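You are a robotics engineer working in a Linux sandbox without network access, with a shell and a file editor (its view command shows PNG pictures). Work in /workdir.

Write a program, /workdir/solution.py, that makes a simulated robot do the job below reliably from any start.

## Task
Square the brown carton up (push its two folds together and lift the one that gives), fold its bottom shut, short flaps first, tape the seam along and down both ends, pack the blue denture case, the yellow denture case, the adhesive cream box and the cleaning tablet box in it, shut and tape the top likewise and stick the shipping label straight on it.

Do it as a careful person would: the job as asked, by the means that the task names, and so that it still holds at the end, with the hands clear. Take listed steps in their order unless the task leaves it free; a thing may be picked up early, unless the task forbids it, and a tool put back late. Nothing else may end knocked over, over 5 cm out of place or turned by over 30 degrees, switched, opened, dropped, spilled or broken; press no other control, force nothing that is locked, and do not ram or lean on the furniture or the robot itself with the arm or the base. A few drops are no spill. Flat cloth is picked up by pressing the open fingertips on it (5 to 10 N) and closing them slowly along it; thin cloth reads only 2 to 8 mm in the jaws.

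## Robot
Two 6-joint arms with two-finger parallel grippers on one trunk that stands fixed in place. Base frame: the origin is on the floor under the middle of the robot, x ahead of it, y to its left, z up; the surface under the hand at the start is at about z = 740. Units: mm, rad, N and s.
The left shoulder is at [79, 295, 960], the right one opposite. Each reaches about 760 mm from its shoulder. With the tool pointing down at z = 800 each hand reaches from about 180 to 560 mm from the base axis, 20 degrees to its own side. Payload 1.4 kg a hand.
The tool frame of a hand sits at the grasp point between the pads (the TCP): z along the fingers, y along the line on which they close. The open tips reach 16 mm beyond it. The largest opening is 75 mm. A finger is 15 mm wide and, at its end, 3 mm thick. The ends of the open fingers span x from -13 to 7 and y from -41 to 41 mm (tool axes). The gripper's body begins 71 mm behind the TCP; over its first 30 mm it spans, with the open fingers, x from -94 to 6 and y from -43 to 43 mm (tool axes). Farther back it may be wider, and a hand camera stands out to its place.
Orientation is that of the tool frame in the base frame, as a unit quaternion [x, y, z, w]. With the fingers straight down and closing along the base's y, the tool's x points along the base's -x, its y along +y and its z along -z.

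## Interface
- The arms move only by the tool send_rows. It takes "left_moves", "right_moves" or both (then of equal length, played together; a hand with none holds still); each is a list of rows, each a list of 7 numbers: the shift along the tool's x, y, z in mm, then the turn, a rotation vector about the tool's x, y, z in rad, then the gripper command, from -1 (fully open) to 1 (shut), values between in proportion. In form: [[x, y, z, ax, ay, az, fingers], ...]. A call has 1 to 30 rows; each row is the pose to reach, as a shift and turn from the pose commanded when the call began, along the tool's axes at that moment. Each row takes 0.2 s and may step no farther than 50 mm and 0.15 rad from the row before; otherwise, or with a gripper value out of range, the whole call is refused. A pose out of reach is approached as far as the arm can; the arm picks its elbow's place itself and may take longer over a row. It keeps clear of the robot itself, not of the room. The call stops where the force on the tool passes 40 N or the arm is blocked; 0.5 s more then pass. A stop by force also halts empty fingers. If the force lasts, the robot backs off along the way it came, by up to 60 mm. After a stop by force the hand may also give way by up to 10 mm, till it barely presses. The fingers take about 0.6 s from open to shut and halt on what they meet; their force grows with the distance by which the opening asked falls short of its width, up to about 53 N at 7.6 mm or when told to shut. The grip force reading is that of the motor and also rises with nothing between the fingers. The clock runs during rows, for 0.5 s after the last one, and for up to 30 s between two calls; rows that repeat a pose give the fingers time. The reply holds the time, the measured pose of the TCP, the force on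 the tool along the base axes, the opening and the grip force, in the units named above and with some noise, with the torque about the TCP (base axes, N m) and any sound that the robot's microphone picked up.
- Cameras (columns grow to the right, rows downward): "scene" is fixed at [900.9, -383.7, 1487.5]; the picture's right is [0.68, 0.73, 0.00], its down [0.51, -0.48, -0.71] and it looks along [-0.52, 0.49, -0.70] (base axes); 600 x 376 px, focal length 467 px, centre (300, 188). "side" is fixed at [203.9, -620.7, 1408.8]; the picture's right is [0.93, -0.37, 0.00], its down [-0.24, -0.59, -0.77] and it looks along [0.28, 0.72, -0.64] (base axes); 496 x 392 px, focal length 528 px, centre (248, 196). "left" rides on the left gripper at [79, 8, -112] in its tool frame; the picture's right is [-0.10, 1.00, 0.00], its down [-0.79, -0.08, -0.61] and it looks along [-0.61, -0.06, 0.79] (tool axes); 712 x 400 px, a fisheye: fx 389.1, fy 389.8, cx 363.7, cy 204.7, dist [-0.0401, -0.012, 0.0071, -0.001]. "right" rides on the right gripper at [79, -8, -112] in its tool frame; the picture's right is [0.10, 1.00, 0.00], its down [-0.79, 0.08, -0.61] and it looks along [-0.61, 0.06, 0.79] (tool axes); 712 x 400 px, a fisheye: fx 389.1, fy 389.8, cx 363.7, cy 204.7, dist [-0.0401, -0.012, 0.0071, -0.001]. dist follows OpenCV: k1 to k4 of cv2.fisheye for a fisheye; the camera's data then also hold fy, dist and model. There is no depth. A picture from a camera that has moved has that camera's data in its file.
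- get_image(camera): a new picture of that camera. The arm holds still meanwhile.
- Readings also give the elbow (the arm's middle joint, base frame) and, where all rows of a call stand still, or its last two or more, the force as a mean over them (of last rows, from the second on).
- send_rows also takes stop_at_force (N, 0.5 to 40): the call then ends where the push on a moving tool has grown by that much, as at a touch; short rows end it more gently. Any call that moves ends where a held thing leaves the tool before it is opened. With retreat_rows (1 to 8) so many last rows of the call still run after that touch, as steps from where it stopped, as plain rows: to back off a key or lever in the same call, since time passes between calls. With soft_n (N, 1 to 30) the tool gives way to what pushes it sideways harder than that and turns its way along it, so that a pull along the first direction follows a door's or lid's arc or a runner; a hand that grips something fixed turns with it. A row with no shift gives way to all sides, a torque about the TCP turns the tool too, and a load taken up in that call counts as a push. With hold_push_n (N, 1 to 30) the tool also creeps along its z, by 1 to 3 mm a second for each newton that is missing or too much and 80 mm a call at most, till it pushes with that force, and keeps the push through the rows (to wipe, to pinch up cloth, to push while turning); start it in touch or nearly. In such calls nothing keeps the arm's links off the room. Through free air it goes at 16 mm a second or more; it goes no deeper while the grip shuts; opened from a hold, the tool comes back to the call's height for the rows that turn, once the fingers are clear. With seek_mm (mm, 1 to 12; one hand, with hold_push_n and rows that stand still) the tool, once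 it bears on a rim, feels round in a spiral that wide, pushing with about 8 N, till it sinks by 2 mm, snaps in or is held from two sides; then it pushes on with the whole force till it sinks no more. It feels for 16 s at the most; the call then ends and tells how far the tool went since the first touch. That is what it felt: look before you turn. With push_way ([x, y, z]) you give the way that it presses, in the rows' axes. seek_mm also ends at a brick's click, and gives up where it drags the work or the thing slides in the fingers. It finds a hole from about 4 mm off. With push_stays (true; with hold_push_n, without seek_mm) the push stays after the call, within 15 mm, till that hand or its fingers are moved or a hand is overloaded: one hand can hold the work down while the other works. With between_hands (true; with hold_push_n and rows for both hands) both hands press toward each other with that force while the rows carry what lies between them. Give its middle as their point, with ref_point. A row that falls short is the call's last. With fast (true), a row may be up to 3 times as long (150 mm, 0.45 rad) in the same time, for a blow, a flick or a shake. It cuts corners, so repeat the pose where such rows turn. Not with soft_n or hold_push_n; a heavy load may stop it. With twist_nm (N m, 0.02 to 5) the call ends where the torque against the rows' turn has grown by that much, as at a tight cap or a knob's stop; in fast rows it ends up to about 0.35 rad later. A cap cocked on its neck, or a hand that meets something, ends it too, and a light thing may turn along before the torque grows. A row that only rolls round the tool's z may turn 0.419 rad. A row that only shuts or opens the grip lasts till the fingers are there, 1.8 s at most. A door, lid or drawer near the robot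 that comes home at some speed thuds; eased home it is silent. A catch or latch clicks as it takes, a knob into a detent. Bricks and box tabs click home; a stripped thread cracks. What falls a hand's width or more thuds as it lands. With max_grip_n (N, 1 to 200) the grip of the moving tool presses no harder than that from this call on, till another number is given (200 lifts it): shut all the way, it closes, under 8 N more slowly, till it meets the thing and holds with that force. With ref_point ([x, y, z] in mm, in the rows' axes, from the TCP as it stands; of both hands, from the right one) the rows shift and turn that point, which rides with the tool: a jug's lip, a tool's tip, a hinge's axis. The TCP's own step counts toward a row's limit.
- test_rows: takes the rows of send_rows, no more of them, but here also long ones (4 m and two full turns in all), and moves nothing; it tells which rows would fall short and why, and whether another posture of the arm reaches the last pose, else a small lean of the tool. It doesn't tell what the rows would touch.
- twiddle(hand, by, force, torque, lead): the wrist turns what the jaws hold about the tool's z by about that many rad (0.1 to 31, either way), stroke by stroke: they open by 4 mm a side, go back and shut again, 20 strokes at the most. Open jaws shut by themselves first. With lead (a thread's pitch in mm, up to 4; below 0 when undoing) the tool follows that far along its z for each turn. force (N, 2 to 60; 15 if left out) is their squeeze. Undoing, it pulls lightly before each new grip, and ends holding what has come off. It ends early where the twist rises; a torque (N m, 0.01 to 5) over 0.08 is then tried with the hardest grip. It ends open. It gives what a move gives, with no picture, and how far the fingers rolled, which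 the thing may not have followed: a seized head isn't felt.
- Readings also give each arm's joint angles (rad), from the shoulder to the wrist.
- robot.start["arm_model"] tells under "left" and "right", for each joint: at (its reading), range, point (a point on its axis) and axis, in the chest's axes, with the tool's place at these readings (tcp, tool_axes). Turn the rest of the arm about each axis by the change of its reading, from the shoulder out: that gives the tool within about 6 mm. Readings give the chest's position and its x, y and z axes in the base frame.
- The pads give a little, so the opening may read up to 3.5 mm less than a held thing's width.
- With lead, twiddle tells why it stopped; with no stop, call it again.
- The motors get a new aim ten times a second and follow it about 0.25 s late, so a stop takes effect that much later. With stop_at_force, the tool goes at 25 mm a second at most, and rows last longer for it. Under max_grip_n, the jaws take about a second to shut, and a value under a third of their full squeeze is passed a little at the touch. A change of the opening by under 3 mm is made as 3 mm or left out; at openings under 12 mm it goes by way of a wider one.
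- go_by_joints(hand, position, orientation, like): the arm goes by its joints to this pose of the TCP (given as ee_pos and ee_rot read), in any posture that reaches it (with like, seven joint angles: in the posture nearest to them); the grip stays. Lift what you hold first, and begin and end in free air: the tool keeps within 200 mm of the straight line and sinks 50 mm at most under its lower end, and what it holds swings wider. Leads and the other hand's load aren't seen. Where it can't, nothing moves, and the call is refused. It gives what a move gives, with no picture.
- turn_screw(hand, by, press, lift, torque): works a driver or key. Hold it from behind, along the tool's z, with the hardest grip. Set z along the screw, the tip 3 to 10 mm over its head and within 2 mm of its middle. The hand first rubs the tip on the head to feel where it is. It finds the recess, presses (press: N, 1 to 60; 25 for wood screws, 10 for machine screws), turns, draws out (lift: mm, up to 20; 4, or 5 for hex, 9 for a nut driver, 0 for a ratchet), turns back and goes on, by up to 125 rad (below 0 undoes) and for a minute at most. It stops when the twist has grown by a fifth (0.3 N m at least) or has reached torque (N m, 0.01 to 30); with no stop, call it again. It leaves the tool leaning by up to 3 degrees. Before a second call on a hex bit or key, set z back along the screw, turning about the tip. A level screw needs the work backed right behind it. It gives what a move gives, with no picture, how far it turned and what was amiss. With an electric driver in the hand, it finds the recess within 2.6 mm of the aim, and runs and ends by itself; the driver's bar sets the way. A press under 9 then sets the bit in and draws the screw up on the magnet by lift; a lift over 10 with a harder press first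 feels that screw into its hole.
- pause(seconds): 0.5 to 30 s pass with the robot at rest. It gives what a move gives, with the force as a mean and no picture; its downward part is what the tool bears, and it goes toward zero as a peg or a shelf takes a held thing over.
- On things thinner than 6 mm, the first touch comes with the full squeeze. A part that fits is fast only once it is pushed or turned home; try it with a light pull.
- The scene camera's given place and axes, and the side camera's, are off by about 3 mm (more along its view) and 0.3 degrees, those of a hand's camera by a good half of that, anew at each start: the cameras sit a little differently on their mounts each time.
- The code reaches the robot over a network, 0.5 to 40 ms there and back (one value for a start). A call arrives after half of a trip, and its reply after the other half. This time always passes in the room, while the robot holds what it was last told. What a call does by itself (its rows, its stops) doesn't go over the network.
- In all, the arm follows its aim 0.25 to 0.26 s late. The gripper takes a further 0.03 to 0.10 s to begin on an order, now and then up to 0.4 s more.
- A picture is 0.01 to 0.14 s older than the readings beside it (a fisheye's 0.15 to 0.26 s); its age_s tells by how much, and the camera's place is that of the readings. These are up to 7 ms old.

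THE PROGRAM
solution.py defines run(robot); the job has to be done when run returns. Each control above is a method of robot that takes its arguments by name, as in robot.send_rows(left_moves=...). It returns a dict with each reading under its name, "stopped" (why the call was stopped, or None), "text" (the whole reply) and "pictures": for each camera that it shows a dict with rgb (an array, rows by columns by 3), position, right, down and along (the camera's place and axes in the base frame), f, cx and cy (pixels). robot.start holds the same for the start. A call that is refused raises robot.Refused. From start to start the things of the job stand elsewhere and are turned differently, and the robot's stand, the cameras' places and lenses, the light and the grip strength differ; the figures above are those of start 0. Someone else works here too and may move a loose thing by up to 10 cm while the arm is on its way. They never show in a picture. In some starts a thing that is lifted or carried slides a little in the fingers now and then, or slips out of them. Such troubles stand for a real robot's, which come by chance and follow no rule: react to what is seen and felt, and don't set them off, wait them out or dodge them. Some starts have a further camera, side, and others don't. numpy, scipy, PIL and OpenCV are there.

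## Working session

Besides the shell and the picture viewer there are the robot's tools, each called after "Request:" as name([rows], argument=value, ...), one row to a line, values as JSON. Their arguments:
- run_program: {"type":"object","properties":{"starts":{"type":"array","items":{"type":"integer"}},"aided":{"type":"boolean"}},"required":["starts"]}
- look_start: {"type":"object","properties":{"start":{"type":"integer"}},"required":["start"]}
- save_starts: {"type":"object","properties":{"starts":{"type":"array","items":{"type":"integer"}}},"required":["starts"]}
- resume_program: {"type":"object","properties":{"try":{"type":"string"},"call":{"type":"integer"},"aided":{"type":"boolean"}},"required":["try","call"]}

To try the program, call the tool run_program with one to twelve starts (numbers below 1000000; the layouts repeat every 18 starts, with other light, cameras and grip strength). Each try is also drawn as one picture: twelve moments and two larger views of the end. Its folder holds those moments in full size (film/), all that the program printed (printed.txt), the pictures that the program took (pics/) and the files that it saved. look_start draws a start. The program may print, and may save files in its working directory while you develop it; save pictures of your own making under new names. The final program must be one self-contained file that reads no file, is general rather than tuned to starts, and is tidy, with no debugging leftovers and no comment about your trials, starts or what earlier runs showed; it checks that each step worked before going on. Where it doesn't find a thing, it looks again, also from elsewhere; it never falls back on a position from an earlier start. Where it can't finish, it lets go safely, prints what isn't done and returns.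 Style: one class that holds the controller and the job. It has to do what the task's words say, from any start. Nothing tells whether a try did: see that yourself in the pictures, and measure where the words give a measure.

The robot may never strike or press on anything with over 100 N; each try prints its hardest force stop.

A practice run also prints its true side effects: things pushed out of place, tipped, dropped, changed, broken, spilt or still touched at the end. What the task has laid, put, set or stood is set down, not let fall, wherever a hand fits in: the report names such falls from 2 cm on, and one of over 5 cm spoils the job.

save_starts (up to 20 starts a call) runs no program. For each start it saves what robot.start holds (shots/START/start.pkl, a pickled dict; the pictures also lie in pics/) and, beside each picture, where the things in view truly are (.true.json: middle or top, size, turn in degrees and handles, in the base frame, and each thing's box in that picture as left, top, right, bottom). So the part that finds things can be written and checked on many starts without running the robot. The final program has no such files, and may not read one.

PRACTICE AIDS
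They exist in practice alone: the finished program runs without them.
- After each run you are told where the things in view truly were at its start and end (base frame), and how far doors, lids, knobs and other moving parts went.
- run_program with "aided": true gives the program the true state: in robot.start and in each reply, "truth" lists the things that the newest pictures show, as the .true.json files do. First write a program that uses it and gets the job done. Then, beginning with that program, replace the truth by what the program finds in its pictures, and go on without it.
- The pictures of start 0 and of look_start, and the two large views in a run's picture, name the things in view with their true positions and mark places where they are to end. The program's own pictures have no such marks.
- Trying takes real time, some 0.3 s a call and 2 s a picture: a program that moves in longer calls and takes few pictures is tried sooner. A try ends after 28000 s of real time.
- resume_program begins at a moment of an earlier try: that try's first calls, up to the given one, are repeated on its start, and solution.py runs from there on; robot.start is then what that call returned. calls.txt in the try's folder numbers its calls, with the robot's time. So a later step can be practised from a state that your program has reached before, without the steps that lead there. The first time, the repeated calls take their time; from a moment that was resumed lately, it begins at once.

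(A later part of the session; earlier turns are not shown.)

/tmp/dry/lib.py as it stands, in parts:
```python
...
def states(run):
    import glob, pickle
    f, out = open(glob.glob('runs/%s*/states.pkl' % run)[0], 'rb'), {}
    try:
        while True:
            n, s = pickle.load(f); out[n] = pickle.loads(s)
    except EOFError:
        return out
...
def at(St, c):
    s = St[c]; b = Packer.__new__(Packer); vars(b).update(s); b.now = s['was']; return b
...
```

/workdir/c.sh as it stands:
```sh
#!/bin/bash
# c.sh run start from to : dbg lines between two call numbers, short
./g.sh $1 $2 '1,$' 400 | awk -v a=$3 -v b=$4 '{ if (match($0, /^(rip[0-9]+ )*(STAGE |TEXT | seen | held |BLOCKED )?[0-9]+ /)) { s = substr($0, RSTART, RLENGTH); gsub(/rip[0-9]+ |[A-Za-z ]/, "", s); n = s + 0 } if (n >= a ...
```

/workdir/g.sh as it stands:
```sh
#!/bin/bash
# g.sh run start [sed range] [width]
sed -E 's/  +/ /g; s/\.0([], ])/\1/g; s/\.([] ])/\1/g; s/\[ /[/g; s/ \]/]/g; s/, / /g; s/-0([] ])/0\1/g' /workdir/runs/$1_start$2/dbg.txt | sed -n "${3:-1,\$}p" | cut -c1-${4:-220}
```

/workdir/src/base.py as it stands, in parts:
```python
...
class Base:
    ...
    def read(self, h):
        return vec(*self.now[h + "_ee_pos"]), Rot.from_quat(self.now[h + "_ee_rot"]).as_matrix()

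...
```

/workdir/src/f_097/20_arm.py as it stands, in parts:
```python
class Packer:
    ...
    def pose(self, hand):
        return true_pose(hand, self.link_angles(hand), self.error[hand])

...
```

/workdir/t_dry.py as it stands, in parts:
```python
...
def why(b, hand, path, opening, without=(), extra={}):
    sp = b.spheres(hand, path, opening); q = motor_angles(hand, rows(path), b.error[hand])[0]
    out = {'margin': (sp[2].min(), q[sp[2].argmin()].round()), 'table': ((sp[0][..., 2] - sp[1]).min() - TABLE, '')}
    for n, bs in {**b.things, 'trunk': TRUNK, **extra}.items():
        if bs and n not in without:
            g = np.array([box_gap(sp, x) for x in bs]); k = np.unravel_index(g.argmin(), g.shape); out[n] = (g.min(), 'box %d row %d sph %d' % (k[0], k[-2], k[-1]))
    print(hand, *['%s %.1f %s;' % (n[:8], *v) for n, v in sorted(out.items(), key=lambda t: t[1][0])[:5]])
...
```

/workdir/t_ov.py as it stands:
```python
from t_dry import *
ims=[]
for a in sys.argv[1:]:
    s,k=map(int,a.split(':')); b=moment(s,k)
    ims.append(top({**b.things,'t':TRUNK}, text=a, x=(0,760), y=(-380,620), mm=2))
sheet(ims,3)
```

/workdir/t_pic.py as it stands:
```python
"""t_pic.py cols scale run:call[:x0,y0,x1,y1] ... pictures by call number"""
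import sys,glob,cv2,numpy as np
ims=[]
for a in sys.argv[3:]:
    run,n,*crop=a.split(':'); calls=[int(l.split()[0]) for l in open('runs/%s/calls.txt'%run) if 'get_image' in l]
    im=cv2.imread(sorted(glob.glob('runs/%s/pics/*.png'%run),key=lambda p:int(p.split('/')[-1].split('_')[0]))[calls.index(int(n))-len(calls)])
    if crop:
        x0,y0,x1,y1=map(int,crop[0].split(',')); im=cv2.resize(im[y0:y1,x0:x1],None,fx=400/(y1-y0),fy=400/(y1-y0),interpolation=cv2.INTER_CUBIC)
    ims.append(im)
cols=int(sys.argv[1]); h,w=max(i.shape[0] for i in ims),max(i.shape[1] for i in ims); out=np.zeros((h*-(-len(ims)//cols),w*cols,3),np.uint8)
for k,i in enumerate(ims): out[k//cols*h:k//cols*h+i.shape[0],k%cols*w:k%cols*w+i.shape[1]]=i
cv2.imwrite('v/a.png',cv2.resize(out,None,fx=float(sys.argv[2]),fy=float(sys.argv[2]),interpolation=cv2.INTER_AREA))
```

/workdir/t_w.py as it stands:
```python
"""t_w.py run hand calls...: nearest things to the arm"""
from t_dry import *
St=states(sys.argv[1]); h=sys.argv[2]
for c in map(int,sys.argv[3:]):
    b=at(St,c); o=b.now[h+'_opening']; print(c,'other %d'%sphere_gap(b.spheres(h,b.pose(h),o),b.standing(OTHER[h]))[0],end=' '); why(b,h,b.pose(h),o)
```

View /workdir/v/a.png

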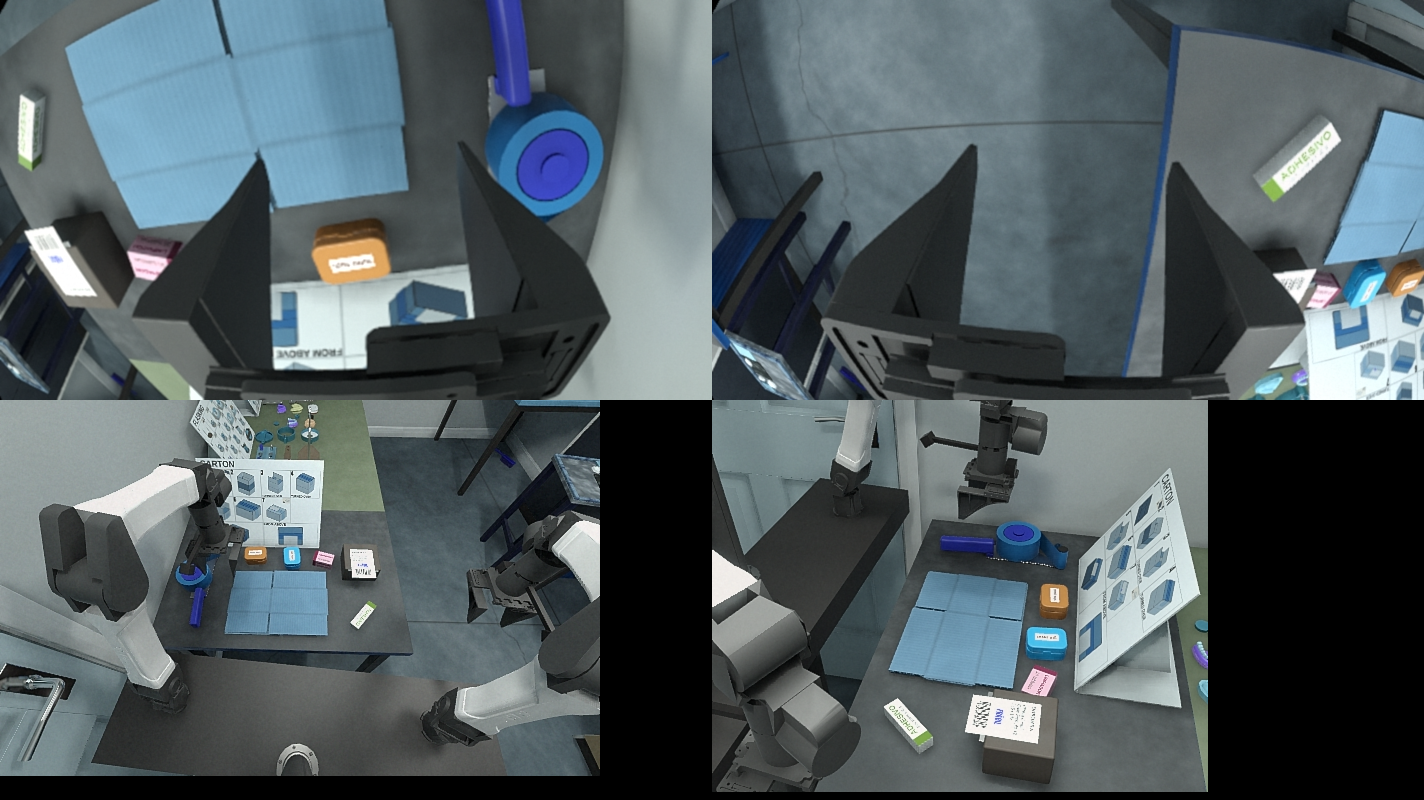

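```bash
cd /workdir && ./c.sh 097 165 643 860 150 | grep -v "leant\|^watch\|^pair"; python3 t_w.py 097_start165 left 668 670 711 714 739 768 796; python3 t_ov.py 3:7 >/dev/null; cp v/a.png v/b.png; grep -n get_image runs/097_start165/calls.txt | awk '$1+0>700 && $1+0<800' | cut -d: -f1 | tr '\n' ' '
```

```text
 seen 643 carton q93 [366 83 791] 14 err [2 -3 0] [0 0 0] shear 0.2 +0 flaps [0 -15 0 -15] [0 0 0 1]
 in [-31.5 -32.9 -11.3] q91
 inside [58 25 -26] [-33 -29 -26] [0 0]
STAGE 643 935s cleaning tablet box
plan cleaning tablet box left -45.0
STAGE 643 935s the carton doesn't get to its place
set [342.1 49.7 38.2] left 25.0
648 gripped btf=-15 Ftf=-14 [367 81 748] 15 |l [347 157 873] e [-1 0 -1] 0 F [0 0 1]
651 set btf=-15 Ftf=-14 [341 52 748] 38 |l [293 112 873] e [0 0 0] 0 F [0 -1 -2]
 seen 660 carton q93 [342 53 791] 38 err [1 -3 0] [0 0 0] shear 0.2 +0 flaps [0 -15 0 -15] [-2 1 -1 -1]
plan cleaning tablet box left -47.4
fetch left -12.9
 seen 663 cleani q95 [2.8 -8.9 -0.6]
670 at cleaning tablet box btf=-15 Ftf=-15 [-171 -229 33] |l [-18 10 -11] e [-19 10 -13] 3 F [9 -2 -5]
MISSED 74.5
 seen 679 carton q91 [342 53 791] 38 err [2 -3 0] [0 0 -1] shear 0.2 +0 flaps [0 -15 0 -15] [0 1 0 0]
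 in [-47.4 27.3 -22.5] q0
 seen 686 cleani q81 [2.1 -2.6 -0.6]
 inside [58 26 -26] [-31 -30 -26] [0 0]
STAGE 686 996s cleaning tablet box
plan cleaning tablet box left -48.8
STAGE 686 996s the carton doesn't get to its place
set [335.1 73 52.6] left 25.0
692 gripped btf=-15 Ftf=-14 [342 51 748] 38 |l [296 113 873] e [0 1 -1] 0 F [0 0 0]
695 set btf=-15 Ftf=-14 [334 72 748] 52 |l [272 120 873] e [0 -1 -1] 0 F [0 0 1]
 seen 704 carton q92 [335 73 791] 53 err [0 -3 0] [0 0 0] shear 0.2 +0 flaps [0 -14 0 -15] [-1 0 0 -2]
plan cleaning tablet box left -45.8
fetch left -6.2
travel left -6 [45 -3 -3]
 seen 707 cleani q95 [3.2 -10.1 -0.6]
714 at cleaning tablet box btf=-15 Ftf=-14 [335 72 748] 53 |l [-13 10 23] e [-4 10 19] 2 F [4 1 -3]
MISSED 75.1
 seen 723 carton q92 [335 72 791] 53 err [0 -3 0] [0 0 1] shear 0.2 +0 flaps [0 -15 0 -15] [-2 0 1 -2]
 in [-59.1 9.8 -40] q0
 seen 730 cleani q82 [1.8 -2.2 -0.6]
 inside [61 23 -26] [-29 -31 -26] [0 0]
STAGE 730 1069s cleaning tablet box
plan cleaning tablet box left -45.3
plan cleaning tablet box left -45.3
fetch left -6.4
travel left -4 [45 -3 -3]
 seen 734 cleani q92 [1.6 -7.3 -0.6]
740 at cleaning tablet box btf=-15 [335 72 748] 53 |l [-12 4 6] e [-2 4 1] 1 F [0 -1 -2]
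MISSED 0.0
 seen 752 carton q92 [335 72 791] 53 err [1 -3 0] [0 0 0] shear 0.2 +0 flaps [0 -16 0 -15] [-2 0 1 -1]
 in [-58.4 9.8 -37] q0
 seen 759 cleani q90 [1.6 -2.6 -0.6]
 inside [60 24 -26] [-29 -30 -26] [0 0]
STAGE 759 1125s cleaning tablet box
plan cleaning tablet box left -45.3
plan cleaning tablet box left -45.3
fetch left -9.7
 seen 763 cleani q92 [1.6 -6.4 -0.6]
770 at cleaning tablet box btf=-15 [335 72 748] 53 |l [1 4 22] e [1 5 18] 1 F [3 1 -2]
MISSED 74.8
 seen 779 carton q92 [335 72 791] 53 err [1 -3 0] [0 0 0] shear 0.3 +0 flaps [0 -16 0 -15] [-1 -1 -2 -1]
 in [-58.4 9.8 -37] q0
 seen 786 cleani q81 [1.4 -2.6 1.2]
 inside [61 24 -26] [-29 -30 -26] [0 0]
STAGE 786 1172s cleaning tablet box
plan cleaning tablet box left -42.4
plan cleaning tablet box left -42.4
fetch left -9.6
 seen 789 cleani q89 [1.8 -3.5 1.2]
796 at cleaning tablet box btf=-15 [335 72 748] 53 |l [-24 3 9] e [-5 5 4] 1 F [0 -1 -1]
width 44.6
803 down btf=-15 [335 72 748] 53 |l [-197 -148 -25] e [0 -1 2] 0 F [0 0 0]
 item [-1.3 -7 8.5] 1
 seen 814 carton q91 [335 72 791] 53 err [1 -2 0] [0 0 0] shear 0.3 +0 flaps [0 -16 0 -15] [0 0 0 -1]
 in [-58.4 9.8 -37] q0
 seen 821 cleani q77 [0.6 -3.9 1.3]
 inside [60 24 -26] [-30 -30 -26] [0 0]
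STAGE 821 1237s cleaning tablet box
plan cleaning tablet box right 12.0
 seen 825 cleani q96 [0.1 -2.5 0.4]
831 at cleaning tablet box btf=-15 Ftf=-16 [335 72 748] 53 |r [10 -1 4] e [0 -1 -1] 0 F [0 0 1]
width 44.0
842 down btf=-15 Ftf=-16 [335 72 748] 53 |r [-42 33 -4] e [1 0 1] 0 F [0 0 0]
 item [1.8 0.8 1] 17
 seen 853 carton q88 [335 72 791] 53 err [2 -3 0] [0 0 0] shear 0.3 +0 flaps [0 -16 0 -15] [0 0 1 -1]
 in [-29.4 40.8 -4.9] q82
 inside [59 24 -26] [-30 -30 -26] [-27 41 -27] [0 0 0]
STAGE 853 1287s adhesive cream box
plan adhesive cream box left -13.3
STAGE 853 1287s the carton doesn't get to its place
set [334.4 112.7 50.7] left 25.0
858 gripped btf=-15 Ftf=-15 [336 72 748] 53 |l [274 119 873] e [1 1 -1] 0 F [0 0 1]
668 other 179 left cleaning -3.6 box 0 row 0 sph 3; label -1.5 box 0 row 0 sph 23; margin 0.1 [ 25.  89.  17.  22.  59. -37.]; leaflet 3.3 box 0 row 0 sph 47; carton 5.1 box 2 row 0 sph 50;
670 other 180 left label -18.1 box 0 row 0 sph 21; carton -7.4 box 2 row 0 sph 50; table -4.7 ; margin 0.0 [ 25.  92.  14.  25.  60. -37.]; leaflet 1.0 box 0 row 0 sph 47;
711 other 166 left label -1.6 box 0 row 0 sph 19; margin 0.3 [ 23.  88.  19.  19.  53. -28.]; carton 4.2 box 2 row 0 sph 50; leaflet 8.1 box 0 row 0 sph 47; cleaning 8.3 box 0 row 0 sph 3;
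714 other 168 left margin 0.1 [ 23.  89.  17.  19.  53. -28.]; label 1.0 box 0 row 0 sph 23; carton 1.1 box 2 row 0 sph 50; cleaning 4.7 box 0 row 0 sph 3; leaflet 6.6 box 0 row 0 sph 47;
739 other 163 left label -2.9 box 0 row 0 sph 19; margin 0.4 [ 23.  89.  20.  18.  53. -29.]; carton 3.3 box 2 row 0 sph 50; leaflet 4.8 box 0 row 0 sph 47; table 6.7 ;
768 other 149 left label -9.0 box 0 row 0 sph 23; margin 0.3 [ 24.  89.  19.  17.  55. -30.]; carton 3.5 box 2 row 0 sph 50; leaflet 4.5 box 0 row 0 sph 47; table 9.7 ;
796 other 161 left label -2.7 box 0 row 0 sph 17; margin 0.6 [ 24.  86.  22.  26.  62. -29.]; leaflet 7.4 box 0 row 0 sph 22; cleaning 11.2 box 0 row 0 sph 1; carton 18.4 box 2 row 0 sph 50;
701 702 703 704 707 720 721 722 723 727 728 729 730 734 749 750 751 752 756 757 758 759 763 776 777 778 779 783 784 785 786 789 
```

```bash
cd /workdir && grep -h -o "TEXT [0-9]* the [a-z ]* leant" runs/08[6-9]*/dbg.txt runs/09*/dbg.txt | cut -d' ' -f3- | sort | uniq -c; cat > t_el.py <<'E'
from t_dry import *
import re,glob
for f in sorted(glob.glob('runs/09*/dbg.txt')+glob.glob('runs/08[7-9]*/dbg.txt')):
    ev=re.findall(r"TEXT (\d+) the (left|right) ([a-z ]*) leant on something,? up to (\d+)",open(f).read()); last=-9
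    if not ev: continue
    run=f.split('/')[1]; St=states(run)
    for c,h,what,F in ev:
        c=int(c)
        if c>last+3:
            b=at(St,c); print(run,c,what,F,end=' '); why(b,h,b.pose(h),b.now[h+'_opening'])
        last=c
E
python3 t_el.py | cut -c1-230; python3 t_pic.py 2 1 097_start165:722 097_start165:723; ls runs/097_start165/film
```

```text
     10 the left forearm leant
     29 the left upper arm leant
     46 the right forearm leant
087_start39 637 upper arm 11 left label -3.1 box 0 row 0 sph 21; cleaning -2.0 box 0 row 0 sph 3; margin 0.3 [ 25.  88.  19.  21.  59. -38.]; leaflet 3.0 box 0 row 0 sph 47; carton 5.3 box 2 row 0 sph 50;
088_start48 373 forearm 5 left wall -2.5 box 0 row 0 sph 61; trunk 9.3 box 2 row 0 sph 62; carton 26.0 box 0 row 0 sph 56; margin 27.1 [ 26. -54. 148.  -6.  54.  13.]; lever 28.8 box 0 row 0 sph 61;
088_start48 381 forearm 9 left wall -2.6 box 0 row 0 sph 61; trunk 9.2 box 2 row 0 sph 62; margin 27.1 [ 26. -54. 148.  -6.  52.  13.]; carton 28.5 box 0 row 0 sph 56; lever 28.7 box 0 row 0 sph 61;
088_start48 391 forearm 19 left wall -4.2 box 0 row 0 sph 61; carton -0.3 box 0 row 0 sph 56; trunk 8.8 box 2 row 0 sph 62; margin 21.1 [ 26. -54. 154.  -9.  54.   8.]; lever 26.7 box 0 row 0 sph 61;
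088_start57 595 upper arm 12 left carton -2.3 box 2 row 0 sph 50; margin 0.0 [ 23.  90.  16.  21.  54. -27.]; cleaning 2.0 box 0 row 0 sph 3; label 3.1 box 0 row 0 sph 19; leaflet 4.9 box 0 row 0 sph 34;
089_start80 345 forearm 19 right carton -0.4 box 2 row 0 sph 0; margin 13.7 [ 34.  45.  71.  56.  51. 104.]; trunk 34.4 box 3 row 0 sph 51; label 113.8 box 1 row 0 sph 24; table 165.0 ;
089_start80 353 forearm 4 right carton 3.5 box 4 row 0 sph 25; margin 13.6 [ 33.  45.  71.  55.  46. 104.]; trunk 34.8 box 3 row 0 sph 51; label 120.1 box 1 row 0 sph 24; table 171.7 ;
089_start80 373 forearm 23 right carton 1.2 box 2 row 0 sph 4; margin 13.7 [ 29.  45.  71.  56.  46. 104.]; trunk 37.4 box 3 row 0 sph 51; label 97.8 box 1 row 0 sph 24; adhesive 158.4 box 0 row 0 sph 25;
089_start80 396 forearm 19 right carton 8.0 box 2 row 0 sph 0; margin 13.6 [ 25.  46.  72.  55.  40. 104.]; trunk 40.2 box 3 row 0 sph 51; label 87.4 box 1 row 0 sph 24; adhesive 149.3 box 0 row 0 sph 25;
096_start147 678 upper arm 11 left margin 0.2 [ 23.  89.  18.  23.  54. -27.]; label 2.5 box 0 row 0 sph 19; leaflet 4.3 box 0 row 0 sph 34; cleaning 5.9 box 0 row 0 sph 1; table 10.1 ;
097_start165 670 upper arm 5 left label -18.1 box 0 row 0 sph 21; carton -7.4 box 2 row 0 sph 50; table -4.7 ; margin 0.0 [ 25.  92.  14.  25.  60. -37.]; leaflet 1.0 box 0 row 0 sph 47;
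097_start165 711 upper arm 11 left label -1.6 box 0 row 0 sph 19; margin 0.3 [ 23.  88.  19.  19.  53. -28.]; carton 4.2 box 2 row 0 sph 50; leaflet 8.1 box 0 row 0 sph 47; cleaning 8.3 box 0 row 0 sph 3;
097_start165 738 upper arm 15 left label -0.3 box 0 row 0 sph 19; margin 0.1 [ 23.  89.  17.  19.  53. -29.]; carton 2.7 box 2 row 0 sph 50; cleaning 6.6 box 0 row 0 sph 3; leaflet 6.9 box 0 row 0 sph 47;
097_start165 767 upper arm 14 left label -9.8 box 0 row 0 sph 23; margin 0.2 [ 24.  89.  18.  17.  55. -30.]; carton 3.4 box 2 row 0 sph 50; leaflet 4.9 box 0 row 0 sph 47; cleaning 8.5 box 0 row 0 sph 3;
00_0s.png
01_99s.png
02_245s.png
03_515s.png
04_681s.png
05_886s.png
06_1070s.png
07_1173s.png
08_1312s.png
09_1506s.png
10_1650s.png
11_1788s.png
```

View /workdir/v/a.png

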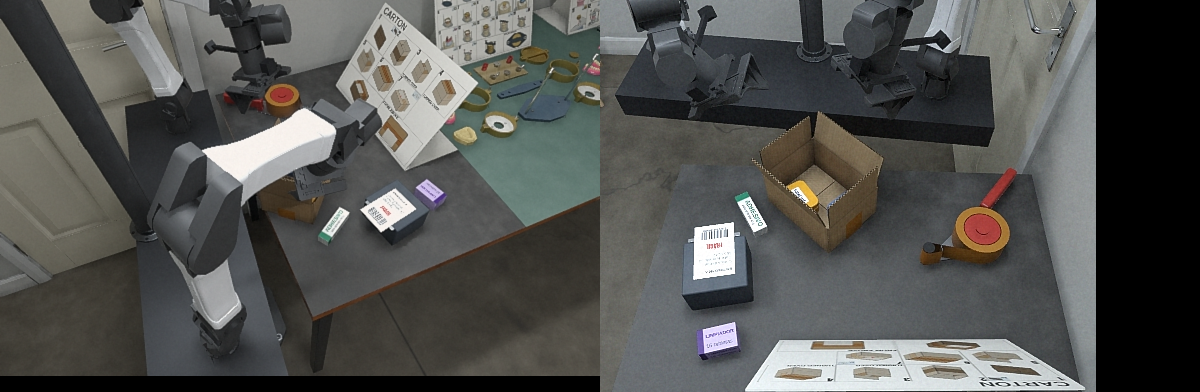

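```bash
cd /workdir && ls && wc -l f/*
```

```text
__pycache__
b.sh
bench.pkl
c.sh
cal.pkl
d.sh
dbg.txt
dev.py
dg.py
dry
dry.sh
ds.sh
e.py
e.sh
e0.py
e1.py
e10.py
e11.py
e12.py
e13.py
e14.py
e15.py
e2.py
e3.py
e4.py
e5.py
e6.py
e7.py
e8.py
e9.py
ed.py
f
f1.py
f2.py
fake.py
g.sh
kin.py
lay.py
lib.py
m.sh
mont.py
mv.py
o1.txt
o2.txt
okbad.pkl
p.sh
pics
plot.py
r.sh
roll.pkl
runs
shots
solution.py
src
start0
states.pkl
t.py
t_a.py
t_arm.py
t_b.py
t_ba.py
t_ba2.py
t_ba3.py
t_ba4.py
t_ba5.py
t_ba6.py
t_ba7.py
t_ba8.py
t_ba9.py
t_bench.py
t_body.py
t_body2.py
t_body3.py
t_bw.py
t_cal.py
t_cal2.py
t_cam.py
t_col.py
t_dk.py
t_dry.py
t_el.py
t_f.py
t_first.py
t_fix.py
t_fr.py
t_fr2.py
t_fr3.py
t_fw.py
t_grip.py
t_gs.py
t_gun.py
t_hold.py
t_ik.py
t_j.py
t_kp.py
t_lo.py
t_loc.py
t_n.py
t_ov.py
t_p2.py
t_pack.py
t_pi.py
t_pic.py
t_pk.py
t_pnp.py
t_reach.py
t_rect.py
t_rip.py
t_ro.py
t_sq.py
t_st.py
t_tape.py
t_tape2.py
t_tk.py
t_tp.py
t_tr.py
t_tu.py
t_turn.py
t_v.py
t_w.py
t_why.py
t_wm.py
t_x.py
t_z.py
v
x0.py
x1.py
x2.py
x2h.py
x3.py
x4.py
x4h.py
x5.py
x6.py
x7.py
x8.py
z.py
   265 f/00_head.py
   196 f/05_things.py
   122 f/10_see.py
   293 f/20_arm.py
   163 f/30_look.py
   119 f/35_find.py
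   162 f/40_square.py
   223 f/50_close.py
    65 f/55_turn.py
   174 f/60_gun.py
   153 f/70_pack.py
   102 f/80_label.py
    49 f/85_job.py
    31 f/dev0.py
    82 f/dev1.py
  2199 total
```

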